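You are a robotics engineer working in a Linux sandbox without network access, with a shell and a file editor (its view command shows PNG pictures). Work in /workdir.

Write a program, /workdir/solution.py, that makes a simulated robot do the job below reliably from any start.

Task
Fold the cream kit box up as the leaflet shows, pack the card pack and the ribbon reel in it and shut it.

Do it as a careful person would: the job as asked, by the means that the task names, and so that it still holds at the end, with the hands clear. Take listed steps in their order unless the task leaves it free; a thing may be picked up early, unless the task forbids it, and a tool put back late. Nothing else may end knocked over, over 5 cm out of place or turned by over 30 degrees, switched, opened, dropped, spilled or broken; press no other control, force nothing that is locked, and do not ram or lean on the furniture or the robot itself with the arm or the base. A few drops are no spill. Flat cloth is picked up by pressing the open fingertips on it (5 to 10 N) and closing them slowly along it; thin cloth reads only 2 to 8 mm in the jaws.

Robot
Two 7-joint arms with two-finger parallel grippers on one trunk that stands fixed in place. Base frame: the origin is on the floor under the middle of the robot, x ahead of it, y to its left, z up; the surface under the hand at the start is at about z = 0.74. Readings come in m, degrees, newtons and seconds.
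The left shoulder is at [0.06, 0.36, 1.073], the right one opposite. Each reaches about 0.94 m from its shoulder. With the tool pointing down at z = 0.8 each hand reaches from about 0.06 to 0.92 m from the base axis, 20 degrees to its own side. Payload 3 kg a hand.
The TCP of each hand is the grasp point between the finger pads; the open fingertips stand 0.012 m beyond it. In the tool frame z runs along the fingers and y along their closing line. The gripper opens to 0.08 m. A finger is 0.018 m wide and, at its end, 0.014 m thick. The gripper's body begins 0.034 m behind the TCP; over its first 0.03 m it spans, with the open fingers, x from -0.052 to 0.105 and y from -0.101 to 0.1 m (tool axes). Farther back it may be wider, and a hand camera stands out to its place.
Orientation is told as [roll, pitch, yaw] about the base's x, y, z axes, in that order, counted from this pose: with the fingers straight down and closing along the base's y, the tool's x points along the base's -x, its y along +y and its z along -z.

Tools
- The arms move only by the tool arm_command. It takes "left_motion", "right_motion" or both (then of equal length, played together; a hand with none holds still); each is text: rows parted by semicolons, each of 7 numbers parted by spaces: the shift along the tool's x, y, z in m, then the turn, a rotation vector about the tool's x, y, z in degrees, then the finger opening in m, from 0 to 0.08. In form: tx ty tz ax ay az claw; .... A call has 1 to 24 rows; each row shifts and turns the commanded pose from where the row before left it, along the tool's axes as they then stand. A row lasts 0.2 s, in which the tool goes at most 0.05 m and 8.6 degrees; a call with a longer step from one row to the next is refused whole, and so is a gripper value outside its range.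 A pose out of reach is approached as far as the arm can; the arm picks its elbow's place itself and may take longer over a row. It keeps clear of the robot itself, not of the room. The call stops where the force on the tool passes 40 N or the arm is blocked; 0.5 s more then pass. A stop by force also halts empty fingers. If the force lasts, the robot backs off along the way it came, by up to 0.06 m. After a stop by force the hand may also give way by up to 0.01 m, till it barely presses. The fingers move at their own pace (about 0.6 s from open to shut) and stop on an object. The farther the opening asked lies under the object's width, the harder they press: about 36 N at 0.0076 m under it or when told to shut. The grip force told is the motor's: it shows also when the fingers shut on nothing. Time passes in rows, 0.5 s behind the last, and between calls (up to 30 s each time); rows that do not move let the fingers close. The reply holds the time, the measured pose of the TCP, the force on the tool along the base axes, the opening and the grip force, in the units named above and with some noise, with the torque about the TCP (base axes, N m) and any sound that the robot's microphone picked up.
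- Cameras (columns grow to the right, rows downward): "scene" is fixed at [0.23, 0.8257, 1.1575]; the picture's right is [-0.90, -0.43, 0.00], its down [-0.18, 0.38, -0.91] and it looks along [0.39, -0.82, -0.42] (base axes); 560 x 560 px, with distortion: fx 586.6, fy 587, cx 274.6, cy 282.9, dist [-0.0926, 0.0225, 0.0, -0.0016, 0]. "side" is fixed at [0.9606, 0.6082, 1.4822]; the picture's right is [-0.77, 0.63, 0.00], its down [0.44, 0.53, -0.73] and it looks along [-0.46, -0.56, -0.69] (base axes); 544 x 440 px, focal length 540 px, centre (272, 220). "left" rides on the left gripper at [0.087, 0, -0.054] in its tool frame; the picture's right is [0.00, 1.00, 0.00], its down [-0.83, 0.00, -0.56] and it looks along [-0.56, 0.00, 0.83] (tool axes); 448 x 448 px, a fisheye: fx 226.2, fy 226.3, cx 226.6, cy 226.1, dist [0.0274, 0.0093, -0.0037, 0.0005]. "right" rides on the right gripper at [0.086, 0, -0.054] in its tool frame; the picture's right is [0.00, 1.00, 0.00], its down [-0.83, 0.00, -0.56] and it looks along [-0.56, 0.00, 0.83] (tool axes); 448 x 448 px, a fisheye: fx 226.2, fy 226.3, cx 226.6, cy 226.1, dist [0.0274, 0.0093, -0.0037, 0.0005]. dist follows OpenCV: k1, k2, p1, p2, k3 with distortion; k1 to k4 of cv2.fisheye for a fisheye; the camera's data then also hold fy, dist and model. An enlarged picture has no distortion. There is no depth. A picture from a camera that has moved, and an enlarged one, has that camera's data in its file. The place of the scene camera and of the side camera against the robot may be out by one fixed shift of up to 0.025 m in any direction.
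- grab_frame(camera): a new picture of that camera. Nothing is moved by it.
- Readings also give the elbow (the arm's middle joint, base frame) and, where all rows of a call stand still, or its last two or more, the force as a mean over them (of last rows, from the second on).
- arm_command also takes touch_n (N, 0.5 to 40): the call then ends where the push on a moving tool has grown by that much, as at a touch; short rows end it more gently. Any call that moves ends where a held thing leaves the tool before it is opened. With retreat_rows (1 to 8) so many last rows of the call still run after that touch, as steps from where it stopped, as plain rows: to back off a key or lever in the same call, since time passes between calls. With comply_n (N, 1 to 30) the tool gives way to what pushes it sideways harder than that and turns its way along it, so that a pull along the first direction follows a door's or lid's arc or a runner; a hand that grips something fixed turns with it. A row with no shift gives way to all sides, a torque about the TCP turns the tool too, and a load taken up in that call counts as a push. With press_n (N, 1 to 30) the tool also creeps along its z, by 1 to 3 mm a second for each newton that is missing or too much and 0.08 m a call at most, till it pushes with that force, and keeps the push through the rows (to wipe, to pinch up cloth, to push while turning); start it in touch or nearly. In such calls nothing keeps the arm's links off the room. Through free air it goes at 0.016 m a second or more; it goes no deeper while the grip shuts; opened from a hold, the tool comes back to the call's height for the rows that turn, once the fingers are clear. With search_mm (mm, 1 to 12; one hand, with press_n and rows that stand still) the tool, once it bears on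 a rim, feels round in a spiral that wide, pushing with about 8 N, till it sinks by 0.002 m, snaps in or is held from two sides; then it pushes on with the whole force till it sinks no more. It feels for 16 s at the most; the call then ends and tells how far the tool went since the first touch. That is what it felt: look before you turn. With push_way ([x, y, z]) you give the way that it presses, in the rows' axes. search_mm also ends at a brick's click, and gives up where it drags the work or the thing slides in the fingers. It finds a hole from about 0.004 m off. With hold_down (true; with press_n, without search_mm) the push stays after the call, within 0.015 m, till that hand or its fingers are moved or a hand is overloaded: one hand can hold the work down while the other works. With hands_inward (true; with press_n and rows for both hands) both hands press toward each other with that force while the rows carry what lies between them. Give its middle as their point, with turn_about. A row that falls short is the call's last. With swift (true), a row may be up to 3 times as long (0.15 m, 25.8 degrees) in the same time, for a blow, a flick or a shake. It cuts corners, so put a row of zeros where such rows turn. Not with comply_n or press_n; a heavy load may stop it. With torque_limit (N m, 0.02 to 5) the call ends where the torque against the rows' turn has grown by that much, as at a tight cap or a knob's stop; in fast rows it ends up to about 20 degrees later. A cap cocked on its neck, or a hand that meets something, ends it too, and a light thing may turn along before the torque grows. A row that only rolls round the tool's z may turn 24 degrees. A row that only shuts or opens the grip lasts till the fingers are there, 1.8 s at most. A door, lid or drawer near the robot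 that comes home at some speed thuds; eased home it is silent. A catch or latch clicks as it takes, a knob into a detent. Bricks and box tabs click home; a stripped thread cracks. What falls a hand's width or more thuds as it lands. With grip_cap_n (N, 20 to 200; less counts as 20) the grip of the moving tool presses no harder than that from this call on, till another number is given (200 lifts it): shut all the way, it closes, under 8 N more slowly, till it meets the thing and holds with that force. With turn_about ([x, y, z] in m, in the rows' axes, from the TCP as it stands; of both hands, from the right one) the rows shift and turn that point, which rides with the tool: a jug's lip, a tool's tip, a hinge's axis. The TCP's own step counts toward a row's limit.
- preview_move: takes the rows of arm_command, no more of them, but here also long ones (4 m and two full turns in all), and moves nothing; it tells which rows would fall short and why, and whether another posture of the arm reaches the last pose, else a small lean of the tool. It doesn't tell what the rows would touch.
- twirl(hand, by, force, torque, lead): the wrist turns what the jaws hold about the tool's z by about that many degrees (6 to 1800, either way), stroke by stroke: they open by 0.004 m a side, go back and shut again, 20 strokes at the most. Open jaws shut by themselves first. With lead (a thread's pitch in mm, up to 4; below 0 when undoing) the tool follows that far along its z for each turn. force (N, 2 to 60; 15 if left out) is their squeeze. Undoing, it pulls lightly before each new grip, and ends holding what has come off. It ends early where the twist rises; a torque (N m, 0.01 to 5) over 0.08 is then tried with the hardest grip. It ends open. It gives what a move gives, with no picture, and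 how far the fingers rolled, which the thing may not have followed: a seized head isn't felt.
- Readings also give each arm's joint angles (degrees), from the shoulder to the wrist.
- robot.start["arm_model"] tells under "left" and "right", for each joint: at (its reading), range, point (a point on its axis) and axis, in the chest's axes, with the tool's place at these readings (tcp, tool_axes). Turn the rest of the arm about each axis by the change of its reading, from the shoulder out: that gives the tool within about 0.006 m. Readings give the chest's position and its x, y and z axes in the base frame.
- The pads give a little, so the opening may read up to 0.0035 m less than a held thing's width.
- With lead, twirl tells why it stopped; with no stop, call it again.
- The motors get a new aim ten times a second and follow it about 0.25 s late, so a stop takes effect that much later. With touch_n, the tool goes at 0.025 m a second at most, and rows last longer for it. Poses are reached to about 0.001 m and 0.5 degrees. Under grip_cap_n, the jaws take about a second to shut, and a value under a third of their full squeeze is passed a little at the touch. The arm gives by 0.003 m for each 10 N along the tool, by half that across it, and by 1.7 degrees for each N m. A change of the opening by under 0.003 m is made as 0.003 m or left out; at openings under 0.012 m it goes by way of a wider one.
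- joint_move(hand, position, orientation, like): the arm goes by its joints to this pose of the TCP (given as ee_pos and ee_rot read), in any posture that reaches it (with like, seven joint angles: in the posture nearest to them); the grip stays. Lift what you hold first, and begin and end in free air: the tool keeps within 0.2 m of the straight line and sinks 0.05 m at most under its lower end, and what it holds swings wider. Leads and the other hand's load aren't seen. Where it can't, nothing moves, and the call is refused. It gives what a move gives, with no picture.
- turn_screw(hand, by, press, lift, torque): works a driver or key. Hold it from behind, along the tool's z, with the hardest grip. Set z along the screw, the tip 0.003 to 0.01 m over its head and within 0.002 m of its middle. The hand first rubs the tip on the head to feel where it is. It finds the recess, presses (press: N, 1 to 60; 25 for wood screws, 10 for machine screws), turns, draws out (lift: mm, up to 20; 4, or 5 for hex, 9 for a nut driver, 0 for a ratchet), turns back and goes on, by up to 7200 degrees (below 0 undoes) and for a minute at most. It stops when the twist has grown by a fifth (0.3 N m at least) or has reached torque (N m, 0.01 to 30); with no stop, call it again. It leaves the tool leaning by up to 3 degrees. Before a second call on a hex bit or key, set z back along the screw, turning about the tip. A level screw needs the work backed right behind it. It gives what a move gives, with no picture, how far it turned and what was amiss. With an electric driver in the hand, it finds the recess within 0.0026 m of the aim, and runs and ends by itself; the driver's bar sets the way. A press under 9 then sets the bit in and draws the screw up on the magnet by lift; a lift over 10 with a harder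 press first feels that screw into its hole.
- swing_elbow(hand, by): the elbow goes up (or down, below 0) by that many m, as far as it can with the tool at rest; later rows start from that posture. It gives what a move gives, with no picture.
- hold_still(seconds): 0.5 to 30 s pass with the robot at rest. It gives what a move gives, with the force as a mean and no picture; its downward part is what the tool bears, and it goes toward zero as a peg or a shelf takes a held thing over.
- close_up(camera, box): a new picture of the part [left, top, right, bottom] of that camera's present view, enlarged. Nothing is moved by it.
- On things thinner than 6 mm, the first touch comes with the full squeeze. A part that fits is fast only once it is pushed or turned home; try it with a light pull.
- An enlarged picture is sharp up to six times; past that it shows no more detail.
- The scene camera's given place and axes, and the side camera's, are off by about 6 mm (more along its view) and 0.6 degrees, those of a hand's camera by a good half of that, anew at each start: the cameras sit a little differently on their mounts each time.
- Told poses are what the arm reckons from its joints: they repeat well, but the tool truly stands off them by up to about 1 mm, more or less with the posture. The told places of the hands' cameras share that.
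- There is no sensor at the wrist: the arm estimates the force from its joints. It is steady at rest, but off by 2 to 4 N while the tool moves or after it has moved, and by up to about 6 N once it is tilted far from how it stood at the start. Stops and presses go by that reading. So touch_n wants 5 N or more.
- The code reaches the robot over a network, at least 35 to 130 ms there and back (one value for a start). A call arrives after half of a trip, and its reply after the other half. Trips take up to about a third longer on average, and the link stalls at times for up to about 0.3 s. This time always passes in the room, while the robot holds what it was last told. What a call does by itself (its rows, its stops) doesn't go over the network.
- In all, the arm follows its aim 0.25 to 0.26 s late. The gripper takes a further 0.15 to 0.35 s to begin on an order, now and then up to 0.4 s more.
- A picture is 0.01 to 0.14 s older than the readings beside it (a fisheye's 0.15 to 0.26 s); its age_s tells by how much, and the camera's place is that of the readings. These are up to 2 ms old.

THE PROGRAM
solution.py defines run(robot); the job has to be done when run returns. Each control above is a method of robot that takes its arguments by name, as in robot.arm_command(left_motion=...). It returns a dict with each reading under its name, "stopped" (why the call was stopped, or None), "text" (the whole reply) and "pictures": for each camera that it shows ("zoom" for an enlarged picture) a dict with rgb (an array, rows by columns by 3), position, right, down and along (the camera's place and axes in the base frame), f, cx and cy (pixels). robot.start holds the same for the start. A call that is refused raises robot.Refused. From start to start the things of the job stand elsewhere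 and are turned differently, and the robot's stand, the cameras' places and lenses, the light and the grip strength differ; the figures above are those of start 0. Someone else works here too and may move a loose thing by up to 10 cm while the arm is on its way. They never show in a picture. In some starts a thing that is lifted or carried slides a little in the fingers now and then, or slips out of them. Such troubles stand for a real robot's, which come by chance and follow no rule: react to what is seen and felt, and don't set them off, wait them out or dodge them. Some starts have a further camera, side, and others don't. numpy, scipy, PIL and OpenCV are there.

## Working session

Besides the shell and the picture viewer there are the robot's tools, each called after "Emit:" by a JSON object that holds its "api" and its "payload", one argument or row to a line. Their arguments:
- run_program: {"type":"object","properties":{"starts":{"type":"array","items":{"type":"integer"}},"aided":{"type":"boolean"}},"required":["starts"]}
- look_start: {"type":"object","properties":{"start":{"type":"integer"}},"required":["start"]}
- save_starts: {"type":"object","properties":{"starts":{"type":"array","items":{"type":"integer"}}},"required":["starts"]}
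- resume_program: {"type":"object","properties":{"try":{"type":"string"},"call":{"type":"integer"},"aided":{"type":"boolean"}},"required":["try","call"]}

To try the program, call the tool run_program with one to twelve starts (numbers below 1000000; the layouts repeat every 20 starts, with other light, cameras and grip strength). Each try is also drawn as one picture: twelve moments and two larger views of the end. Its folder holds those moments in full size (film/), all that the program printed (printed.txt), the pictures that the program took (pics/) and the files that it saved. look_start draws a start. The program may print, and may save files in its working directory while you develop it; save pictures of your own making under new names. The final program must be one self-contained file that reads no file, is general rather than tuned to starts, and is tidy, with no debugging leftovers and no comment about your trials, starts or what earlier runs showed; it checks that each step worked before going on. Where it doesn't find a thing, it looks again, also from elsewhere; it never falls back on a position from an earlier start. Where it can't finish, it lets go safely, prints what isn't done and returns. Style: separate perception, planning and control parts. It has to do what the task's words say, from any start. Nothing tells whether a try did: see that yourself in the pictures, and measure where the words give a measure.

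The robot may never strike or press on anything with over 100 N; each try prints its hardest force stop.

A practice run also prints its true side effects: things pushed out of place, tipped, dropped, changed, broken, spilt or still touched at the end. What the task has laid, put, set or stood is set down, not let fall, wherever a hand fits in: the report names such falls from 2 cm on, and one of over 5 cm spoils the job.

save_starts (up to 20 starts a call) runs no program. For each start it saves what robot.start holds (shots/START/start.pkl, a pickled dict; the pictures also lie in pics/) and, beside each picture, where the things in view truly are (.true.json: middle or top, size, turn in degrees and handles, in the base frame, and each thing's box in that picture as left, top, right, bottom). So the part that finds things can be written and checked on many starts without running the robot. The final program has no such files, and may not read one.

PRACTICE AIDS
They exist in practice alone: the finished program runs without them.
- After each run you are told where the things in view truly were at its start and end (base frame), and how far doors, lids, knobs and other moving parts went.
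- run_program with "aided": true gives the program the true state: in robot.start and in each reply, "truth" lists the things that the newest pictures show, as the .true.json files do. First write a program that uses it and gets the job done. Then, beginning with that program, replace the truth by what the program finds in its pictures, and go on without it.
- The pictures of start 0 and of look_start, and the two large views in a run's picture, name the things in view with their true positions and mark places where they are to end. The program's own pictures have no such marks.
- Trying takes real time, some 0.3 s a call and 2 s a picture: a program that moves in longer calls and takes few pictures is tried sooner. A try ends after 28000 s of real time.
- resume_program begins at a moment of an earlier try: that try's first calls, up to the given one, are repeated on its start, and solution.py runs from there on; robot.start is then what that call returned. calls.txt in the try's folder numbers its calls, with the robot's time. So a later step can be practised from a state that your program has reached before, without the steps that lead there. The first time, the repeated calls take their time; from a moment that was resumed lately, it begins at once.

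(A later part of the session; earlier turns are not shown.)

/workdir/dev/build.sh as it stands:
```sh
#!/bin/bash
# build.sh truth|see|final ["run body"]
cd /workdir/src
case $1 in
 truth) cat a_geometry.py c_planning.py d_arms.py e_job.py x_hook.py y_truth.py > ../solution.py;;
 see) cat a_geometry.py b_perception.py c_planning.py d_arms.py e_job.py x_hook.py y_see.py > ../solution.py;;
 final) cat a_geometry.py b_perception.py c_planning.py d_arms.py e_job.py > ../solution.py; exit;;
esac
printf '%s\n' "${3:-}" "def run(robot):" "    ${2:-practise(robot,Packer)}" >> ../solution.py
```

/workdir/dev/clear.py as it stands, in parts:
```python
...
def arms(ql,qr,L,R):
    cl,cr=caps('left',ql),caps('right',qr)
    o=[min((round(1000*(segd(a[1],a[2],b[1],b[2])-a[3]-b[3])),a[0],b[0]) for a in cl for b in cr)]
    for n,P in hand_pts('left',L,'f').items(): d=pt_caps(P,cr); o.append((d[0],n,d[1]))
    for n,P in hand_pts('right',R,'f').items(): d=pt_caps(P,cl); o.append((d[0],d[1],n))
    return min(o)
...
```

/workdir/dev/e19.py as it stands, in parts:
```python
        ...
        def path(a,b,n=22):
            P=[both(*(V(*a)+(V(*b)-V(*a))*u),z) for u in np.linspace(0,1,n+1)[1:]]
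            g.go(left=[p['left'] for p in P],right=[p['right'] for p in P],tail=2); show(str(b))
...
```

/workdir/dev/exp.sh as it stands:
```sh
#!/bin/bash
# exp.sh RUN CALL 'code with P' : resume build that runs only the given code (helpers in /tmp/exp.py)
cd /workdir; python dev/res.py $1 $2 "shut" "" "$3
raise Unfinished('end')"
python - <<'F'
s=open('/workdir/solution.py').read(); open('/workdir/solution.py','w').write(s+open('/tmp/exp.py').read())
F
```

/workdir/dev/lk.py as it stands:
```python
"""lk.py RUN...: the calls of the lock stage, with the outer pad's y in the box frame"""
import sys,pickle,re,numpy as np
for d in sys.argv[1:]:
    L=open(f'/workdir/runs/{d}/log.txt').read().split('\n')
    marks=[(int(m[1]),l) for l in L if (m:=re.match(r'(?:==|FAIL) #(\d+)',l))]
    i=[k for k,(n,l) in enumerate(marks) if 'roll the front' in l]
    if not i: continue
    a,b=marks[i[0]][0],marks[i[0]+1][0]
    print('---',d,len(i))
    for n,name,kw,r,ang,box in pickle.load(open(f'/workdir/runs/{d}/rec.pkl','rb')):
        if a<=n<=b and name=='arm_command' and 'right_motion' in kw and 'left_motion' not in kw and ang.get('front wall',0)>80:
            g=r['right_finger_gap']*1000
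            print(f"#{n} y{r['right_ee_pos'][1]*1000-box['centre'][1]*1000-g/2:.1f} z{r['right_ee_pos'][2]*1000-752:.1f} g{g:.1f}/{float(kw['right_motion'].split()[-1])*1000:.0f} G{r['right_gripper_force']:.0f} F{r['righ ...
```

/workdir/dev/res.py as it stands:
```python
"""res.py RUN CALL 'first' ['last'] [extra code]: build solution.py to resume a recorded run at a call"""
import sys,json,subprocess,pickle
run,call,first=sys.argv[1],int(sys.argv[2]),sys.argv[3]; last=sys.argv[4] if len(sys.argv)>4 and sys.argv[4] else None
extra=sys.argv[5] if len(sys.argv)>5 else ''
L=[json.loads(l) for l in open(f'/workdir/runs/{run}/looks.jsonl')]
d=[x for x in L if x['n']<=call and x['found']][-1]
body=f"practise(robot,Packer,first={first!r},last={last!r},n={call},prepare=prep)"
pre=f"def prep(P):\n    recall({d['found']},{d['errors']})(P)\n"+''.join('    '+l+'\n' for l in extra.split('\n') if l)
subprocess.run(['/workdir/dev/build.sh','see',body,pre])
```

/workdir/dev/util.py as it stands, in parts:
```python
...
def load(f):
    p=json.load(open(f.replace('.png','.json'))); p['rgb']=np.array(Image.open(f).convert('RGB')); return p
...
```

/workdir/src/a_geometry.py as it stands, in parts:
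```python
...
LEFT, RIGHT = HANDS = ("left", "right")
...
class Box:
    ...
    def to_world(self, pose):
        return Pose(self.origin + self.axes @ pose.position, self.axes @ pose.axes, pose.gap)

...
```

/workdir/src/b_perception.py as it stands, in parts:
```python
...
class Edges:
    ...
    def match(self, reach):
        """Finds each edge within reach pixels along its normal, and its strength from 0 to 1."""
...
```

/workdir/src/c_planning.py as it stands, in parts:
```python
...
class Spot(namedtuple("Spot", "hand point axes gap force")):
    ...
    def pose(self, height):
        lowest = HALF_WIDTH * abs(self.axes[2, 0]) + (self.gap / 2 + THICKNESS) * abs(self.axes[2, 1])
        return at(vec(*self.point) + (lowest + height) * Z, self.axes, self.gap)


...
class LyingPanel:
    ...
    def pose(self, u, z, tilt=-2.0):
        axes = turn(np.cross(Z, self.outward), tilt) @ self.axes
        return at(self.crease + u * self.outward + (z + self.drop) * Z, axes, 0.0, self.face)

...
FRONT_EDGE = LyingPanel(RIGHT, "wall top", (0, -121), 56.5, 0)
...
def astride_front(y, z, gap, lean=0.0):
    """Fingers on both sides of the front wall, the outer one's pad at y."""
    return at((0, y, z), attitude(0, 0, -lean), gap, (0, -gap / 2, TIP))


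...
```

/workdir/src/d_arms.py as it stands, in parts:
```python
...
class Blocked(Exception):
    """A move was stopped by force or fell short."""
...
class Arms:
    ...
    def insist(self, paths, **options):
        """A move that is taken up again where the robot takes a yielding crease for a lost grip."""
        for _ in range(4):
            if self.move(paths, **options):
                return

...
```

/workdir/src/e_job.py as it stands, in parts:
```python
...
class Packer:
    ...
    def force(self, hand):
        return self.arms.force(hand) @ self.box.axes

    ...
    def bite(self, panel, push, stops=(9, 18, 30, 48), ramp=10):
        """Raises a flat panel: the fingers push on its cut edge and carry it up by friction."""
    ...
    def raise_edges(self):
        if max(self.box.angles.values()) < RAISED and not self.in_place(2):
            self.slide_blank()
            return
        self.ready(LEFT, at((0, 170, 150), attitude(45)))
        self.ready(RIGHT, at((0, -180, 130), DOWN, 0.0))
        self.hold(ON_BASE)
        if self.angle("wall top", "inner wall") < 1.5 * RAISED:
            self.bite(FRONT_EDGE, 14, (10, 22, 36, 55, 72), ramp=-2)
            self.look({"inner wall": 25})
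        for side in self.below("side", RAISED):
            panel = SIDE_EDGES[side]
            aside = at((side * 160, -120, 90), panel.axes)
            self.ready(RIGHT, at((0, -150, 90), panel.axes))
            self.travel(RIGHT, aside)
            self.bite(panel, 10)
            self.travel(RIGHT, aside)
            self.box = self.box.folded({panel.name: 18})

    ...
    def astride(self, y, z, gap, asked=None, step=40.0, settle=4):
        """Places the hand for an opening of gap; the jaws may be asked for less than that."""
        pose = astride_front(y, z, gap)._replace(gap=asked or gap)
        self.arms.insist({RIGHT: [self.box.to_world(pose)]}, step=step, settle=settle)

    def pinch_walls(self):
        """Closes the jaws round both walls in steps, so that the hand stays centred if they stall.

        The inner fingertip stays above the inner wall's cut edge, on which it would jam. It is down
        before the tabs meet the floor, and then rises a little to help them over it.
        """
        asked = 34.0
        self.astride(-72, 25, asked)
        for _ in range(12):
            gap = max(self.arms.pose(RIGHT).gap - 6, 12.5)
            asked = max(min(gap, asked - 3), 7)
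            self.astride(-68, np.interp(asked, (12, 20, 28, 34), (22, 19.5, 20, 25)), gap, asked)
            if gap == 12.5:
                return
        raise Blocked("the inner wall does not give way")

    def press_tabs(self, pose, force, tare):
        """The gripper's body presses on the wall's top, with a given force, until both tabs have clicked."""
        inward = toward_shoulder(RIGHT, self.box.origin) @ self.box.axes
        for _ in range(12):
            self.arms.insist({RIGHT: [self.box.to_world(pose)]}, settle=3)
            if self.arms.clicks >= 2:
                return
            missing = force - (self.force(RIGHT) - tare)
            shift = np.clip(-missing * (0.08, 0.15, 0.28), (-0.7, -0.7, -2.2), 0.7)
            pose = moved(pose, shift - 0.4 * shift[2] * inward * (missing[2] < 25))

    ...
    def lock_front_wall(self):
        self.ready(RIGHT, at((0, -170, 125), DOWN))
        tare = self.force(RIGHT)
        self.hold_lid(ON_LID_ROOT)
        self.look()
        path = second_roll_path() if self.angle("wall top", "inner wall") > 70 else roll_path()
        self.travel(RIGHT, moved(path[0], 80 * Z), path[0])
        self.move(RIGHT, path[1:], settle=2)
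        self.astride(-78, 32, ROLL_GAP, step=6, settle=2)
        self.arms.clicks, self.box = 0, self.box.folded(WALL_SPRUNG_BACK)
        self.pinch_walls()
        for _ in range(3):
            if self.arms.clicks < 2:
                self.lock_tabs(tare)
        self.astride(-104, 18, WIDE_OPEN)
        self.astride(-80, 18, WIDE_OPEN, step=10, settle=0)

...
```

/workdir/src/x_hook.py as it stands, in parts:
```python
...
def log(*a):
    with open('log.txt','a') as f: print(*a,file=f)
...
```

```bash
cd /workdir; python - <<'F'
import pickle,glob,numpy as np
for d in sorted(glob.glob('runs/09[57]_*'))+sorted(glob.glob('runs/084_*')):
    R=pickle.load(open(d+'/rec.pkl','rb'))
    out=[]
    for h in ('left','right'):
        g=[(c[3][h+'_gripper_force'],c[3][h+'_finger_gap']*1000) for c in R if h+'_gripper_force' in c[3]]
        z=[a for a,b in g if b<1.5]; t=[a for a,b in g if 45<b<56 and a>8]
        out.append(f"{h} max {max(a for a,b in g):.0f} shut {np.median(z) if z else 0:.0f} thing {np.median(t) if t else 0:.0f}")
    print(d[5:],*out)
F
python - <<'F'
import pickle,re
d='098_start12'
for n,name,kw,r,ang,box in pickle.load(open(f'/workdir/runs/{d}/rec.pkl','rb')):
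        if n>270 and name=='arm_command' and 'right_motion' in kw and 'left_motion' not in kw and ang.get('front wall',0)>80:
            g=r['right_finger_gap']*1000
            print(f"#{n} y{r['right_ee_pos'][1]*1000-box['centre'][1]*1000-g/2:.1f} z{r['right_ee_pos'][2]*1000-752:.1f} g{g:.1f}/{float(kw['right_motion'].split()[-1])*1000:.0f} G{r['right_gripper_force']:.0f} F{r['right_ft_force'][1]:.0f},{r['right_ft_force'][2]:.0f}",*[f"{ang.get(k):.0f}" for k in ('front wall','wall top','inner wall')],r.get('heard') or '')
F
```

```text
095_start10 left max 38 shut 29 thing 0 right max 29 shut 29 thing 27
095_start12 left max 20 shut 16 thing 0 right max 17 shut 16 thing 0
095_start14 left max 22 shut 16 thing 0 right max 21 shut 16 thing 21
095_start16 left max 36 shut 27 thing 0 right max 34 shut 27 thing 32
095_start18 left max 24 shut 23 thing 0 right max 24 shut 23 thing 0
095_start19 left max 36 shut 28 thing 0 right max 36 shut 28 thing 34
095_start9 left max 36 shut 28 thing 0 right max 37 shut 28 thing 35
097_start12 left max 20 shut 16 thing 0 right max 20 shut 16 thing 16
097_start18 left max 31 shut 23 thing 0 right max 24 shut 23 thing 24
097_start21 left max 40 shut 31 thing 0 right max 32 shut 31 thing 26
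097_start28 left max 23 shut 17 thing 0 right max 22 shut 17 thing 22
097_start9 left max 36 shut 28 thing 0 right max 36 shut 28 thing 35
084_start1 left max 30 shut 23 thing 0 right max 30 shut 23 thing 29
084_start10 left max 29 shut 28 thing 0 right max 29 shut 28 thing 0
084_start5 left max 25 shut 20 thing 0 right max 25 shut 19 thing 24
084_start8 left max 39 shut 26 thing 0 right max 37 shut 29 thing 37
084_start9 left max 0 shut 0 thing 0 right max 0 shut 0 thing 0
#274 y-74.2 z45.9 g40.5/40 G0 F-1,1 85 62 57 
#275 y-74.3 z45.9 g40.5/40 G0 F-1,0 85 62 57 
#276 y-78.0 z31.7 g43.9/44 G0 F-0,1 87 74 61 
#277 y-72.0 z24.6 g34.0/34 G0 F-0,1 88 78 68 
#278 y-69.5 z19.4 g29.2/28 G2 F-4,2 89 83 69 
#279 y-69.1 z19.3 g23.5/23 G3 F-3,3 90 87 72 
#280 y-69.0 z20.3 g20.1/18 G8 F2,2 89 88 75 
#281 y-69.1 z21.2 g18.7/14 G10 F4,2 89 84 81 
#282 y-68.6 z22.0 g16.7/11 G13 F2,3 89 79 89 
#283 y-68.9 z22.1 g15.0/8 G20 F2,4 89 76 94 
#284 y-69.0 z20.8 g14.3/7 G20 F4,9 89 74 97 
#286 y-69.0 z20.6 g13.3/7 G12 F4,14 89 72 102 
#287 y-68.8 z20.6 g12.9/7 G12 F2,18 89 72 102 
#288 y-69.2 z19.2 g13.3/7 G11 F3,20 89 72 102 
#289 y-68.9 z17.6 g13.3/7 G12 F4,19 89 71 102 
#290 y-69.0 z16.0 g13.3/7 G12 F5,18 89 71 103 
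#291 y-69.0 z14.3 g13.3/7 G12 F4,18 90 71 103 
#292 y-69.0 z12.2 g13.3/7 G12 F3,19 90 71 104 
#293 y-69.0 z12.1 g13.3/7 G11 F4,23 90 71 104 
#294 y-68.8 z12.0 g12.9/7 G11 F4,23 90 71 104 
#295 y-68.8 z12.0 g12.9/7 G10 F-1,26 90 71 104 
#296 y-69.0 z12.0 g12.9/7 G10 F-1,27 90 70 104 
#297 y-68.8 z12.0 g12.6/7 G10 F2,27 90 70 105 
#298 y-69.3 z16.8 g13.3/12 G3 F5,-2 90 70 106 
#299 y-70.8 z15.1 g13.9/12 G5 F8,-2 90 70 106 
#300 y-70.7 z12.7 g13.6/12 G4 F6,1 90 70 106 
#301 y-70.5 z12.6 g13.3/12 G3 F6,4 90 70 106 
#302 y-70.3 z12.5 g13.3/12 G3 F5,10 90 70 106 
#303 y-70.1 z12.4 g12.9/12 G3 F5,13 90 70 106 
#304 y-70.1 z12.3 g12.9/12 G2 F5,17 90 70 106 
#305 y-70.2 z12.2 g12.9/12 G2 F7,20 90 70 106 
#306 y-70.4 z12.1 g12.9/12 G3 F8,22 90 70 106 
#307 y-70.7 z12.1 g13.3/12 G3 F8,22 90 70 106 
#308 y-70.5 z12.1 g12.9/12 G3 F6,28 90 70 106 
#309 y-70.5 z12.0 g12.9/12 G2 F4,31 90 70 107 
#310 y-70.5 z12.0 g12.9/12 G2 F2,34 90 70 107 
#311 y-70.9 z17.3 g14.3/14 G0 F-2,-2 90 70 107 
#312 y-68.2 z17.8 g10.2/7 G7 F0,-2 90 69 109 
#314 y-68.0 z16.8 g9.5/7 G6 F-1,4 90 76 105 
#315 y-68.0 z16.4 g9.5/7 G6 F-0,6 90 79 101 
#316 y-68.2 z14.8 g9.5/7 G6 F3,6 90 80 100 click, click
#317 y-71.4 z17.7 g14.6/14 G0 F-2,-1 90 80 99 
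#318 y-105.0 z17.7 g79.6/80 G0 F-2,-1 90 80 99 
#319 y-80.2 z17.1 g79.6/80 G0 F-2,0 90 80 99 
#320 y-80.1 z103.2 g79.6/80 G0 F-1,-2 90 80 99 
```

```bash
cd /workdir; cat > /tmp/exp.py <<'F'

def st(P,tag):
    r=REC.last; T=REC.T
    log(tag,f"g{r['right_finger_gap']*1000:.1f} G{r['right_gripper_force']:.0f} F{r['right_ft_force']} z{r['right_ee_pos'][2]*1000-752:.1f}",*[T[k]['now'] for k in ('front wall','wall top','inner wall')],T['cream kit box']['tilt'],r.get('heard') or '')
def go(P,y,z,gap,asked,lean):
    P.arms.insist({RIGHT:[P.box.to_world(astride_front(y,z,gap,lean)._replace(gap=asked))]},settle=4); st(P,(y,z,round(gap,1),asked,lean))
def trial(P):
    P.holder=LEFT
    for asked,lean in ((18,0),(15,3),(12,6),(9,9),(7,12),(7,12)):
        go(P,-68,19.5,max(P.arms.pose(RIGHT).gap-4,9),asked,lean)
    g=P.arms.pose(RIGHT).gap
    go(P,-69.5,19.5,g+4,g+4,12)
    go(P,-69.5,19,g+4,g+4,0)
    go(P,-68,18,9,7,0)
F
dev/exp.sh 098_start12 242 "trial(P)"
```

```text
(no output)
```

Emit:
{"api": "resume_program", "payload": {
  "try": "098_start12",
  "call": 242,
  "aided": true
}}

```text
start 12: the program ran to its end; ended at 542 s after 12 calls; force stops 0; side effects: kitbox front is still touched; kitbox inner is still touched; kitbox lid is still touched; picture: runs/100_start12/film.png
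truly, at the start (base frame, m): cream kit box middle [0.569, 0.107, 0.741], turned -6.0 degrees; card pack middle [0.606, -0.199, 0.756], turned -84.0 degrees; cream kit box inside top [0.569, 0.109, 0.743], turned -6.0 degrees; ribbon reel middle [0.736, -0.192, 0.756], turned -87.0 degrees; cream kit box back wall middle [0.579, 0.2, 0.741], turned to -0.0 degrees (shut 90.0, open 0.0); cream kit box right back ear middle [0.691, 0.187, 0.741], turned to 0.0 degrees (shut 90.0, open 0.0); cream kit box lid middle [0.589, 0.287, 0.741], turned to -0.0 degrees (shut 90.0, open 0.0); cream kit box right lid wing middle [0.69, 0.279, 0.741], turned to 0.0 degrees (shut 90.0, open 0.0); cream kit box right side middle [0.682, 0.095, 0.741], turned to -0.0 degrees (shut 90.0, open 0.0); goods board middle [0.676, -0.195, 0.744], turned -87.0 degrees; cream kit box left back ear middle [0.467, 0.211, 0.741], turned to 0.0 degrees (shut 90.0, open 0.0); cream kit box left lid wing middle [0.488, 0.301, 0.741], turned to 0.0 degrees (shut 90.0, open 0.0); cream kit box inner wall middle [0.553, -0.045, 0.741], turned to -0.0 degrees (shut 90.0, open 0.0); cream kit box left side middle [0.457, 0.119, 0.741], turned to -0.0 degrees (shut 90.0, open 0.0); cream kit box lid flap middle [0.597, 0.37, 0.741], turned to 0.0 degrees (shut 90.0, open 0.0); cream kit box front wall middle [0.559, 0.014, 0.741], turned to -0.0 degrees (shut 90.0, open 0.0)
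truly, at the end (base frame, m): cream kit box middle [0.487, 0.095, 0.741], turned 0.0 degrees; card pack middle [0.606, -0.199, 0.756], turned -84.0 degrees; cream kit box inside top [0.487, 0.097, 0.743], turned 0.0 degrees; cream kit box inner wall middle [0.487, 0.039, 0.771], turned to 97.3 degrees (shut 90.0, open 0.0); cream kit box front wall middle [0.487, 0.028, 0.768], turned to 89.2 degrees (shut 90.0, open 0.0); cream kit box wall top middle [0.487, 0.031, 0.796], turned to 74.1 degrees (shut 90.0, open 0.0); cream kit box lid middle [0.486, 0.276, 0.741], turned to 0.1 degrees (shut 90.0, open 0.0); cream kit box left front ear middle [0.43, 0.031, 0.768], turned to 89.6 degrees (shut 90.0, open 0.0); cream kit box right front ear middle [0.545, 0.032, 0.769], turned to 89.6 degrees (shut 90.0, open 0.0); cream kit box back wall middle [0.486, 0.188, 0.741], turned to -0.1 degrees (shut 90.0, open 0.0); cream kit box left back ear middle [0.429, 0.16, 0.768], turned to 86.4 degrees (shut 90.0, open 0.0); cream kit box left side middle [0.4, 0.095, 0.768], turned to 89.5 degrees (shut 90.0, open 0.0); cream kit box left lid wing middle [0.384, 0.279, 0.742], turned to 0.3 degrees (shut 90.0, open 0.0); cream kit box right back ear middle [0.544, 0.162, 0.769], turned to 83.9 degrees (shut 90.0, open 0.0); cream kit box right side middle [0.574, 0.096, 0.768], turned to 88.9 degrees (shut 90.0, open 0.0); cream kit box right lid wing middle [0.587, 0.28, 0.742], turned to 0.2 degrees (shut 90.0, open 0.0)
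truly, parts that move: cream kit box back wall turns from 90 (shut) to 0 (open) degrees: -0 at the start, -2.6 to 0.1 on the way, -0.1 at the end; cream kit box right back ear turns from 90 (shut) to 0 (open) degrees: 0 at the start, 0 to 83.9 on the way, 83.9 at the end; cream kit box lid turns from 90 (shut) to 0 (open) degrees: -0 at the start, -0.1 to 1.9 on the way, 0.1 at the end; cream kit box right lid wing turns from 90 (shut) to 0 (open) degrees: 0 at the start, 0 to 0.2 on the way, 0.2 at the end; cream kit box right side turns from 90 (shut) to 0 (open) degrees: -0 at the start, -0 to 90.5 on the way, 88.9 at the end; cream kit box left back ear turns from 90 (shut) to 0 (open) degrees: 0 at the start, 0 to 86.4 on the way, 86.4 at the end; cream kit box left lid wing turns from 90 (shut) to 0 (open) degrees: 0 at the start, 0 to 0.3 on the way, 0.3 at the end; cream kit box inner wall turns from 90 (shut) to 0 (open) degrees: -0 at the start, -0 to 97.3 on the way, 97.3 at the end
```

```bash
cd /workdir; cat runs/100_start12/log.txt | cut -c1-150 | head -20
```

```text
(-68, 19.5, 20.5, 18, 0) g22.8 G11 F[2.6, 2.5, 3.1] z19.6 89.5 97.0 62.0 0 
(-68, 19.5, 18.8, 15, 3) g21.1 G12 F[2.6, 2.5, 0.8] z19.6 88.9 95.0 65.5 0 
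(-68, 19.5, 17.1, 12, 6) g19.7 G17 F[2.6, 2.4, 0.7] z20.1 88.8 90.4 72.1 0 
(-68, 19.5, 15.7, 9, 9) g17.3 G20 F[0.2, 0.9, 3.3] z20.3 88.8 83.5 82.4 0 
(-68, 19.5, 13.3, 7, 12) g15.6 G19 F[3.5, 3.3, 0.9] z20.4 88.9 78.2 90.5 1 
(-68, 19.5, 11.6, 7, 12) g15.6 G20 F[4.0, 6.9, 0.3] z20.4 88.9 77.9 90.9 1 
(-69.5, 19.5, 19.6, 19.6, 12) g20.4 G0 F[0.5, 1.2, -2.0] z19.8 88.7 80.9 83.8 0 
(-69.5, 19, 19.6, 19.6, 0) g20.1 G0 F[-0.4, 0.0, 1.1] z18.6 88.8 84.1 81.4 0 
(-68, 18, 9, 7, 0) g14.6 G17 F[-2.7, 4.7, 2.5] z19.4 89.2 74.1 97.3 0 
FAIL #253 Unfinished('end') ['prep:1889'] 
   (486.6,95.4,0.3) FW=89 WT=74 IW=97 ns=90 nfe=90 nbe=86 fs=89 ffe=90 fbe=84 
   [3.6, 25.2, 7.4, 140.3, 72.7, 28.0, 30.8] [53.8, 35.2, -10.2, 119.0, 14.7, 26.4, 31.7] [-1.2, -5.0, 26.6] [-2.7, 4.7, 2.5]
```

```bash
cd /workdir; cat > dev/fam.py <<'F'
import sys,pickle,re,numpy as np,glob,os
for d in sorted(glob.glob('/workdir/runs/*')):
    if int(d.split('/')[-1][:3])<int(sys.argv[1]) or not os.path.exists(d+'/rec.pkl'): continue
    L=open(f'{d}/log.txt').read().split('\n')
    marks=[(int(m[1]),l) for l in L if (m:=re.match(r'(?:==|FAIL) #(\d+)',l))]
    def span(t):
        i=[k for k,(n,l) in enumerate(marks) if t in l]
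        return (marks[i[0]][0],marks[i[0]+1][0]) if i else None
    if not span('raise the edges'): continue
    R=pickle.load(open(f'{d}/rec.pkl','rb'))
    def ang(c): return tuple(round(c[4].get(n,-99)) for n in ('wall top','inner wall'))
    a,b=span('raise the edges'); B=[c for c in R if a<=c[0]<=b and c[1]=='arm_command' and sum(ang(c))>7]
    k=int(np.argmax([sum(ang(c)) for c in B]))
    o=' '.join(f"{ang(c)[0]}/{ang(c)[1]}({c[3]['right_ft_force'][1]:.0f},{c[3]['right_ft_force'][2]:.0f})" for c in B[max(k-2,0):k+1])+f' ->{ang(B[-1])}'
    if span('roll the'):
        a,b=span('roll the'); C=[c for c in R if a<=c[0]<=b and c[1]=='arm_command' and sum(ang(c))>0]
        o+=f" scoop{ang(C[0])} roll{next((ang(c) for c in C if sum(ang(c))>120),None)}"
    print(d.split('/')[-1],o)
F
python dev/fam.py 62
```

```text
062_start11 16/18(-16,5) 16/40(-16,7) 16/58(-6,4) ->(2, 26) scoop(5, 27) roll(18, 124)
062_start15 16/15(-12,4) 17/36(-8,7) 16/57(-4,7) ->(4, 26)Traceback (most recent call last):
  File "/workdir/dev/fam.py", line 13, in <module>
    k=int(np.argmax([sum(ang(c)) for c in B]))
          ~~~~~~~~~^^^^^^^^^^^^^^^^^^^^^^^^^^
    return _wrapfunc(a, 'argmax', axis=axis, out=out, **kwds)
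    return _wrapit(obj, method, *args, **kwds)
    result = getattr(arr, method)(*args, **kwds)
ValueError: attempt to get argmax of an empty sequence
```

```bash
cd /workdir; sed -i 's/^    k=int(np.argmax/    if not B: continue\n    k=int(np.argmax/' dev/fam.py; python dev/fam.py 63
```

```text
063_start7 15/14(-12,4) 16/37(-13,6) 14/57(-7,8) ->(4, 26) scoop(5, 27) roll(15, 127)
064_start0 15/18(-15,6) 11/46(-10,10) 11/64(-4,6) ->(0, 30) scoop(1, 30) roll(13, 126)
064_start15 17/16(-13,4) 19/35(-9,7) 18/55(-5,5) ->(5, 24) scoop(7, 26) roll(20, 122)
064_start6 16/15(-16,2) 29/25(-11,5) 30/43(-8,5) ->(12, 18) scoop(13, 19) roll(90, 55)
068_start11 14/14(-13,3) 34/18(-13,9) 53/19(-8,5) ->(23, 6) scoop(24, 7) roll(98, 44)
068_start13 16/16(-14,3) 16/39(-10,8) 16/59(-6,5) ->(4, 27) scoop(5, 28) roll(16, 126)
068_start17 13/13(-13,2) 34/17(-13,6) 52/18(-7,5) ->(23, 6) scoop(24, 6) roll(98, 46)
068_start2 14/13(-14,2) 26/27(-10,6) 26/48(-6,2) ->(11, 21) scoop(12, 22) roll(82, 62)
068_start3 15/16(-15,4) 15/39(-12,8) 13/60(-6,7) ->(2, 27) scoop(4, 28) roll(22, 121)
068_start4 14/14(-12,4) 26/26(-11,6) 26/46(-6,5) ->(11, 20) scoop(12, 21) roll(93, 51)
084_start1 15/16(-14,3) 16/38(-10,9) 15/59(-5,5) ->(3, 27) scoop(5, 28) roll(15, 128)
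084_start5 16/16(-12,4) 19/34(-8,6) 19/54(-5,7) ->(6, 24) scoop(8, 25) roll(22, 121)
084_start8 14/13(-12,4) 35/17(-10,6) 52/17(-7,8) ->(23, 4) scoop(24, 6) roll(98, 46)
095_start10 14/14(-11,1) 18/35(-10,6) 18/56(-4,3) ->(6, 26) scoop(7, 26) roll(18, 115)
095_start12 12/12(-12,0) 35/16(-10,5) 54/17(-6,3) ->(24, 4) scoop(25, 5) roll(98, 28)
095_start14 15/16(-13,4) 16/38(-11,9) 16/57(-5,7) ->(3, 26) scoop(5, 27) roll(15, 116)
095_start16 16/16(-14,5) 17/38(-12,9) 15/58(-7,8) ->(4, 26) scoop(5, 27) roll(15, 119)
095_start19 15/15(-12,2) 25/27(-9,6) 25/48(-4,4) ->(10, 21) scoop(11, 22) roll(75, 56)
095_start9 14/14(-12,3) 18/36(-11,7) 18/56(-4,6) ->(6, 26) scoop(7, 26) roll(18, 117)
097_start12 14/14(-13,1) 33/17(-12,6) 52/18(-7,4) ->(23, 6) scoop(24, 6) roll(98, 29)
097_start18 16/17(-13,3) 16/38(-11,8) 15/58(-6,6) ->(3, 26) scoop(5, 27) roll(14, 119)
097_start21 16/15(-14,1) 21/32(-12,8) 20/52(-6,7) ->(7, 23) scoop(9, 24) roll(28, 106)
097_start28 15/16(-13,4) 12/42(-10,8) 11/62(-6,6) ->(0, 28) scoop(1, 29) roll(10, 125)
097_start9 12/12(-12,2) 34/16(-11,6) 52/17(-6,6) ->(23, 5) scoop(24, 6) roll(98, 30)
```

```bash
cd /workdir; python - <<'F'
import pickle,re
for d in ('097_start12','097_start9','084_start8','068_start17','095_start9','097_start18','097_start28','095_start16'):
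    L=open(f'runs/{d}/log.txt').read().split('\n')
    a=[int(re.match(r'== #(\d+)',l)[1]) for l in L if 'raise the edges' in l][0]
    R=[c for c in pickle.load(open(f'runs/{d}/rec.pkl','rb')) if c[0]>a and c[1]=='arm_command' and 'right_motion' in c[2]]
    k=[i for i,c in enumerate(R) if c[4].get('wall top',0)+c[4].get('inner wall',0)>40][0]
    print(d,' | '.join(f"z{c[3]['right_ee_pos'][2]*1000-752:.1f} F{c[3]['right_ft_force'][1]:.0f},{c[3]['right_ft_force'][2]:.0f} "+'/'.join(str(c[4].get(n)) for n in ('front wall','wall top','inner wall')) for c in R[k-3:k+1]))
F
```

```text
097_start12 z6.9 F-9,-3 1.9/1.3/1.0 | z16.9 F-12,-2 3.7/5.0/4.6 | z29.3 F-13,1 2.0/13.8/13.6 | z43.1 F-12,6 -0.1/33.3/17.1
097_start9 z7.5 F-6,-0 2.4/1.3/1.1 | z17.5 F-9,0 4.5/4.7/4.2 | z28.8 F-12,2 3.7/11.9/11.6 | z43.2 F-11,6 -0.1/34.3/16.1
084_start8 z7.5 F-9,-0 2.1/1.4/1.2 | z17.5 F-12,2 3.9/5.0/4.6 | z30.2 F-12,4 2.4/13.6/13.4 | z44.5 F-10,6 -0.1/34.9/16.7
068_start17 z7.3 F-10,-1 2.1/1.5/1.2 | z18.2 F-11,-1 3.9/5.6/5.2 | z28.9 F-13,2 2.7/13.1/12.8 | z43.0 F-13,6 -0.1/33.6/17.0
095_start9 z7.3 F-6,0 2.1/1.5/1.3 | z17.5 F-8,-1 4.1/5.1/4.7 | z28.9 F-12,3 1.9/14.0/13.8 | z43.1 F-11,7 -0.1/17.8/36.4
097_start18 z7.9 F-9,1 2.3/1.6/1.3 | z18.7 F-11,0 3.3/6.5/6.0 | z30.0 F-13,3 -0.0/15.7/17.3 | z43.8 F-11,8 -0.1/16.2/38.4
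097_start28 z6.5 F-9,0 1.7/1.2/1.0 | z17.1 F-12,1 3.6/4.9/4.6 | z29.4 F-13,4 -0.0/15.0/16.5 | z44.0 F-10,8 -0.1/12.5/42.1
095_start16 z6.6 F-10,-1 1.8/1.5/1.3 | z17.0 F-15,1 2.8/6.3/5.9 | z29.1 F-14,5 -0.0/15.7/16.4 | z43.3 F-12,9 -0.1/16.6/37.5
```

```bash
cd /workdir; cat > /tmp/exp.py <<'F'

def st(P,tag):
    r=REC.last; T=REC.T
    log(tag,f"g{r['right_finger_gap']*1000:.1f} G{r['right_gripper_force']:.0f} F{r['right_ft_force']} z{r['right_ee_pos'][2]*1000-752:.1f}",*[T[k]['now'] for k in ('front wall','wall top','inner wall')],T['cream kit box']['tilt'],T['cream kit box']['centre'][1],r.get('heard') or '')
def go(P,y,z,gap,asked,lean):
    P.arms.insist({RIGHT:[P.box.to_world(astride_front(y,z,gap,lean)._replace(gap=asked))]},settle=4); st(P,(y,z,round(gap,1),asked,lean))
def trial(P):
    P.holder=LEFT
    for asked,y in ((18,-68),(15,-69),(12,-70),(9,-71),(7,-72),(7,-73),(7,-74)):
        go(P,y,19.5,max(P.arms.pose(RIGHT).gap-4,9),asked,0)
        if P.arms.pose(RIGHT).gap<11: break
    go(P,-68,18,7,7,0)
F
dev/exp.sh 098_start12 242 "trial(P)"
```

```text
(no output)
```

Emit:
{"api": "resume_program", "payload": {
  "try": "098_start12",
  "call": 242,
  "aided": true
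}}

```text
start 12: the program ran to its end; ended at 540 s after 11 calls; force stops 0; side effects: kitbox front is still touched; kitbox inner is still touched; kitbox lid is still touched; picture: runs/101_start12/film.png
truly, at the start (base frame, m): cream kit box middle [0.569, 0.107, 0.741], turned -6.0 degrees; card pack middle [0.606, -0.199, 0.756], turned -84.0 degrees; cream kit box inside top [0.569, 0.109, 0.743], turned -6.0 degrees; ribbon reel middle [0.736, -0.192, 0.756], turned -87.0 degrees; cream kit box back wall middle [0.579, 0.2, 0.741], turned to -0.0 degrees (shut 90.0, open 0.0); cream kit box right back ear middle [0.691, 0.187, 0.741], turned to 0.0 degrees (shut 90.0, open 0.0); cream kit box lid middle [0.589, 0.287, 0.741], turned to -0.0 degrees (shut 90.0, open 0.0); cream kit box right lid wing middle [0.69, 0.279, 0.741], turned to 0.0 degrees (shut 90.0, open 0.0); cream kit box right side middle [0.682, 0.095, 0.741], turned to -0.0 degrees (shut 90.0, open 0.0); goods board middle [0.676, -0.195, 0.744], turned -87.0 degrees; cream kit box left back ear middle [0.467, 0.211, 0.741], turned to 0.0 degrees (shut 90.0, open 0.0); cream kit box left lid wing middle [0.488, 0.301, 0.741], turned to 0.0 degrees (shut 90.0, open 0.0); cream kit box inner wall middle [0.553, -0.045, 0.741], turned to -0.0 degrees (shut 90.0, open 0.0); cream kit box left side middle [0.457, 0.119, 0.741], turned to -0.0 degrees (shut 90.0, open 0.0); cream kit box lid flap middle [0.597, 0.37, 0.741], turned to 0.0 degrees (shut 90.0, open 0.0); cream kit box front wall middle [0.559, 0.014, 0.741], turned to -0.0 degrees (shut 90.0, open 0.0)
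truly, at the end (base frame, m): cream kit box middle [0.486, 0.095, 0.741], turned 0.0 degrees; card pack middle [0.606, -0.199, 0.756], turned -84.0 degrees; cream kit box inside top [0.486, 0.097, 0.743], turned 0.0 degrees; ribbon reel middle [0.736, -0.192, 0.756], turned -87.0 degrees; cream kit box inner wall middle [0.487, 0.038, 0.771], turned to 99.4 degrees (shut 90.0, open 0.0); cream kit box front wall middle [0.487, 0.028, 0.768], turned to 89.2 degrees (shut 90.0, open 0.0); cream kit box wall top middle [0.487, 0.031, 0.796], turned to 72.9 degrees (shut 90.0, open 0.0); cream kit box lid middle [0.486, 0.276, 0.741], turned to 0.1 degrees (shut 90.0, open 0.0); cream kit box left front ear middle [0.43, 0.031, 0.768], turned to 89.6 degrees (shut 90.0, open 0.0); cream kit box back wall middle [0.486, 0.188, 0.741], turned to -0.1 degrees (shut 90.0, open 0.0); cream kit box left back ear middle [0.429, 0.16, 0.768], turned to 86.4 degrees (shut 90.0, open 0.0); cream kit box left side middle [0.4, 0.094, 0.768], turned to 90.2 degrees (shut 90.0, open 0.0); cream kit box right back ear middle [0.544, 0.161, 0.768], turned to 83.9 degrees (shut 90.0, open 0.0); cream kit box left lid wing middle [0.384, 0.279, 0.742], turned to 0.3 degrees (shut 90.0, open 0.0); cream kit box right side middle [0.573, 0.095, 0.768], turned to 90.0 degrees (shut 90.0, open 0.0); cream kit box right lid wing middle [0.587, 0.279, 0.742], turned to 0.2 degrees (shut 90.0, open 0.0)
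truly, parts that move: cream kit box back wall turns from 90 (shut) to 0 (open) degrees: -0 at the start, -0.2 to -0 on the way, -0.1 at the end; cream kit box right back ear turns from 90 (shut) to 0 (open) degrees: 0 at the start, 0 to 83.9 on the way, 83.9 at the end; cream kit box lid turns from 90 (shut) to 0 (open) degrees: -0 at the start, -0 to 0.2 on the way, 0.1 at the end; cream kit box right lid wing turns from 90 (shut) to 0 (open) degrees: 0 at the start, 0 to 0.2 on the way, 0.2 at the end; cream kit box right side turns from 90 (shut) to 0 (open) degrees: -0 at the start, -0 to 90.5 on the way, 90 at the end; cream kit box left back ear turns from 90 (shut) to 0 (open) degrees: 0 at the start, 0 to 86.4 on the way, 86.4 at the end; cream kit box left lid wing turns from 90 (shut) to 0 (open) degrees: 0 at the start, 0 to 0.3 on the way, 0.3 at the end; cream kit box inner wall turns from 90 (shut) to 0 (open) degrees: -0 at the start, -0 to 99.4 on the way, 99.4 at the end
```

```bash
cd /workdir; cat runs/101_start12/log.txt | cut -c1-150 | head -12; grep -h "raise the edges" runs/097_start{12,9}/log.txt
```

```text
(-68, 19.5, 20.5, 18, 0) g22.8 G10 F[2.6, 2.5, 3.0] z19.6 89.5 97.0 62.0 0 0.095 
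(-69, 19.5, 18.8, 15, 0) g21.4 G12 F[0.9, 4.3, 3.0] z20.0 88.9 93.6 67.4 0 0.095 
(-70, 19.5, 17.4, 12, 0) g20.4 G18 F[2.3, 6.2, 1.7] z20.3 88.9 90.4 72.0 0 0.095 
(-71, 19.5, 16.4, 9, 0) g19.7 G17 F[1.9, 8.6, 0.6] z20.1 88.8 88.7 74.5 0 0.095 
(-72, 19.5, 15.7, 7, 0) g19.0 G16 F[1.1, 10.1, 0.2] z20.2 88.8 86.6 77.6 0 0.095 
(-73, 19.5, 15.0, 7, 0) g15.3 G17 F[0.2, 6.9, 0.8] z20.8 89.0 76.4 93.4 0 0.095 
(-74, 19.5, 11.3, 7, 0) g13.9 G15 F[1.4, 13.2, 0.3] z21.0 89.2 73.4 98.5 0 0.095 
(-68, 18, 7, 7, 0) g13.6 G13 F[-1.7, 3.2, 5.2] z21.0 89.2 72.9 99.4 0 0.095 
FAIL #252 Unfinished('end') ['prep:1889'] 
   (486.5,94.7,0.3) FW=89 WT=73 IW=99 ns=90 nfe=90 nbe=86 fs=90 fbe=84 
   [3.6, 25.2, 7.4, 140.3, 72.7, 28.0, 30.8] [53.9, 35.0, -10.3, 119.2, 14.8, 26.6, 31.5] [-0.9, -5.9, 26.7] [-1.7, 3.2, 5.2]
== #38 t=54 raise the edges of the walls
== #39 t=59 raise the edges of the walls
```

```bash
cd /workdir; python - <<'F'
p='src/e_job.py'; s=open(p).read()
old=s[s.index('    def pinch_walls'):s.index('    def press_tabs')]
new='''    def pinch_walls(self, tare):
        """Closes the jaws round both walls in steps; where the tabs drag on the floor, the arm adds a pull.

        The inner fingertip stays above the inner wall's cut edge, on which it would jam.
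        """
        asked, y = 34.0, -68.0
        self.astride(-72, 25, asked)
        for _ in range(20):
            opening = self.arms.pose(RIGHT).gap
            if opening < 11:
                return
            stalled = opening > asked + 4 and (self.force(RIGHT) - tare)[1] < 19
            y = min(y - 1.5 if stalled else y + 1, -68)
            gap = max(opening - 6, 7)
            asked = max(min(gap, asked - 3), 7)
            self.astride(y, np.interp(gap, (20, 28, 34), (19.5, 20, 25)), gap, asked)
        raise Blocked("the inner wall does not give way")

'''
s=s.replace(old,new).replace('self.pinch_walls()','self.pinch_walls(tare)').replace('self.bite(FRONT_EDGE, 14,','self.bite(FRONT_EDGE, 18,'); open(p,'w').write(s)
F
python dev/res.py 097_start12 224 'roll the' 'roll the'
```

```text
(no output)
```

Emit:
{"api": "resume_program", "payload": {
  "try": "097_start12",
  "call": 224,
  "aided": true
}}

```text
start 12: the program ran to its end; ended at 578 s after 46 calls; force stops 0; side effects: none; picture: runs/102_start12/film.png
truly, at the start (base frame, m): cream kit box middle [0.569, 0.107, 0.741], turned -6.0 degrees; card pack middle [0.606, -0.199, 0.756], turned -84.0 degrees; cream kit box inside top [0.569, 0.109, 0.743], turned -6.0 degrees; ribbon reel middle [0.736, -0.192, 0.756], turned -87.0 degrees; cream kit box back wall middle [0.579, 0.2, 0.741], turned to -0.0 degrees (shut 90.0, open 0.0); cream kit box right back ear middle [0.691, 0.187, 0.741], turned to 0.0 degrees (shut 90.0, open 0.0); cream kit box lid middle [0.589, 0.287, 0.741], turned to -0.0 degrees (shut 90.0, open 0.0); cream kit box right lid wing middle [0.69, 0.279, 0.741], turned to 0.0 degrees (shut 90.0, open 0.0); cream kit box right side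 middle [0.682, 0.095, 0.741], turned to -0.0 degrees (shut 90.0, open 0.0); goods board middle [0.676, -0.195, 0.744], turned -87.0 degrees; cream kit box left back ear middle [0.467, 0.211, 0.741], turned to 0.0 degrees (shut 90.0, open 0.0); cream kit box left lid wing middle [0.488, 0.301, 0.741], turned to 0.0 degrees (shut 90.0, open 0.0); cream kit box inner wall middle [0.553, -0.045, 0.741], turned to -0.0 degrees (shut 90.0, open 0.0); cream kit box left side middle [0.457, 0.119, 0.741], turned to -0.0 degrees (shut 90.0, open 0.0); cream kit box lid flap middle [0.597, 0.37, 0.741], turned to 0.0 degrees (shut 90.0, open 0.0); cream kit box front wall middle [0.559, 0.014, 0.741], turned to -0.0 degrees (shut 90.0, open 0.0)
truly, at the end (base frame, m): cream kit box middle [0.486, 0.095, 0.742], turned 0.0 degrees; card pack middle [0.606, -0.199, 0.756], turned -84.0 degrees; cream kit box inside top [0.486, 0.096, 0.743], turned 0.0 degrees; ribbon reel middle [0.736, -0.192, 0.756], turned -87.0 degrees; cream kit box wall top middle [0.487, 0.031, 0.795], turned to 80.3 degrees (shut 90.0, open 0.0); cream kit box front wall middle [0.487, 0.028, 0.768], turned to 89.5 degrees (shut 90.0, open 0.0); cream kit box inner wall middle [0.487, 0.035, 0.77], turned to 98.8 degrees (shut 90.0, open 0.0); cream kit box left front ear middle [0.429, 0.031, 0.768], turned to 89.6 degrees (shut 90.0, open 0.0); cream kit box right front ear middle [0.544, 0.032, 0.769], turned to 89.6 degrees (shut 90.0, open 0.0); cream kit box left side middle [0.4, 0.094, 0.768], turned to 89.3 degrees (shut 90.0, open 0.0); cream kit box right side middle [0.573, 0.095, 0.768], turned to 88.7 degrees (shut 90.0, open 0.0); cream kit box lid flap middle [0.485, 0.359, 0.742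], turned to 0.1 degrees (shut 90.0, open 0.0); cream kit box lid middle [0.486, 0.276, 0.741], turned to 0.1 degrees (shut 90.0, open 0.0); cream kit box left back ear middle [0.429, 0.16, 0.768], turned to 86.3 degrees (shut 90.0, open 0.0); cream kit box right back ear middle [0.544, 0.161, 0.769], turned to 83.8 degrees (shut 90.0, open 0.0); cream kit box left lid wing middle [0.384, 0.279, 0.742], turned to 0.3 degrees (shut 90.0, open 0.0)
truly, parts that move: cream kit box back wall turns from 90 (shut) to 0 (open) degrees: -0 at the start, -1.7 to 0.1 on the way, -0.1 at the end; cream kit box right back ear turns from 90 (shut) to 0 (open) degrees: 0 at the start, 0 to 83.9 on the way, 83.8 at the end; cream kit box lid turns from 90 (shut) to 0 (open) degrees: -0 at the start, -0.1 to 1.2 on the way, 0.1 at the end; cream kit box right lid wing turns from 90 (shut) to 0 (open) degrees: 0 at the start, 0 to 0.3 on the way, 0.3 at the end; cream kit box right side turns from 90 (shut) to 0 (open) degrees: -0 at the start, -0 to 90.6 on the way, 88.7 at the end; cream kit box left back ear turns from 90 (shut) to 0 (open) degrees: 0 at the start, 0 to 86.4 on the way, 86.3 at the end; cream kit box left lid wing turns from 90 (shut) to 0 (open) degrees: 0 at the start, 0 to 0.3 on the way, 0.3 at the end; cream kit box inner wall turns from 90 (shut) to 0 (open) degrees: -0 at the start, -0 to 109.4 on the way, 98.8 at the end
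```

```bash
cd /workdir; python dev/lk.py 102_start12 | cut -c1-70 | head -50; dev/build.sh see "practise(robot,Packer,last='raise the edges')"; tail -3 solution.py
```

```text
--- 102_start12 1
#238 y-80.2 z60.8 g44.5/44 G0 F-2,2 89 71 17 
#239 y-77.7 z34.1 g44.5/44 G1 F-2,4 91 98 30 
#240 y-70.7 z26.5 g35.0/34 G1 F-1,4 90 98 42 
#241 y-68.2 z23.3 g29.9/29 G2 F-2,7 90 98 48 
#242 y-68.1 z21.4 g24.5/24 G3 F-0,6 90 98 57 
#243 y-68.5 z21.0 g22.4/18 G10 F2,5 90 97 62 
#244 y-69.0 z21.1 g21.8/16 G12 F2,4 89 96 63 
#245 y-69.0 z21.1 g21.1/12 G19 F7,2 89 94 67 
#246 y-68.8 z21.1 g20.7/10 G18 F9,2 89 93 68 
#247 y-68.9 z21.3 g19.4/7 G16 F12,1 89 89 74 
#248 y-68.7 z22.1 g16.3/7 G16 F11,4 89 79 89 
#249 y-69.0 z22.4 g15.3/7 G15 F17,2 89 76 93 
#250 y-68.9 z22.5 g14.6/7 G12 F16,2 89 75 96 
#251 y-68.7 z22.9 g10.5/7 G8 F11,5 90 70 108 
#252 y-68.2 z22.1 g10.5/7 G8 F-3,10 90 70 108 
#254 y-68.8 z19.0 g10.2/7 G8 F-4,9 90 69 109 
#255 y-69.0 z17.6 g10.2/7 G7 F-2,9 90 69 109 
#256 y-69.0 z15.6 g10.2/7 G8 F1,9 90 69 109 
#257 y-68.9 z13.7 g10.2/7 G7 F-0,7 90 69 109 
#258 y-69.3 z11.4 g9.5/7 G6 F4,9 90 80 100 click, click
#259 y-71.1 z18.0 g14.6/14 G0 F-2,-1 90 80 99 
#260 y-102.7 z18.0 g79.6/80 G0 F-2,1 90 80 99 
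#261 y-78.4 z17.6 g79.6/80 G0 F-1,-1 90 80 99 
#262 y-78.4 z102.8 g79.6/80 G0 F-1,-2 90 80 99 

def run(robot):
    practise(robot,Packer,last='raise the edges')
```

```bash
cd /workdir; dev/build.sh see
```

```text
(no output)
```

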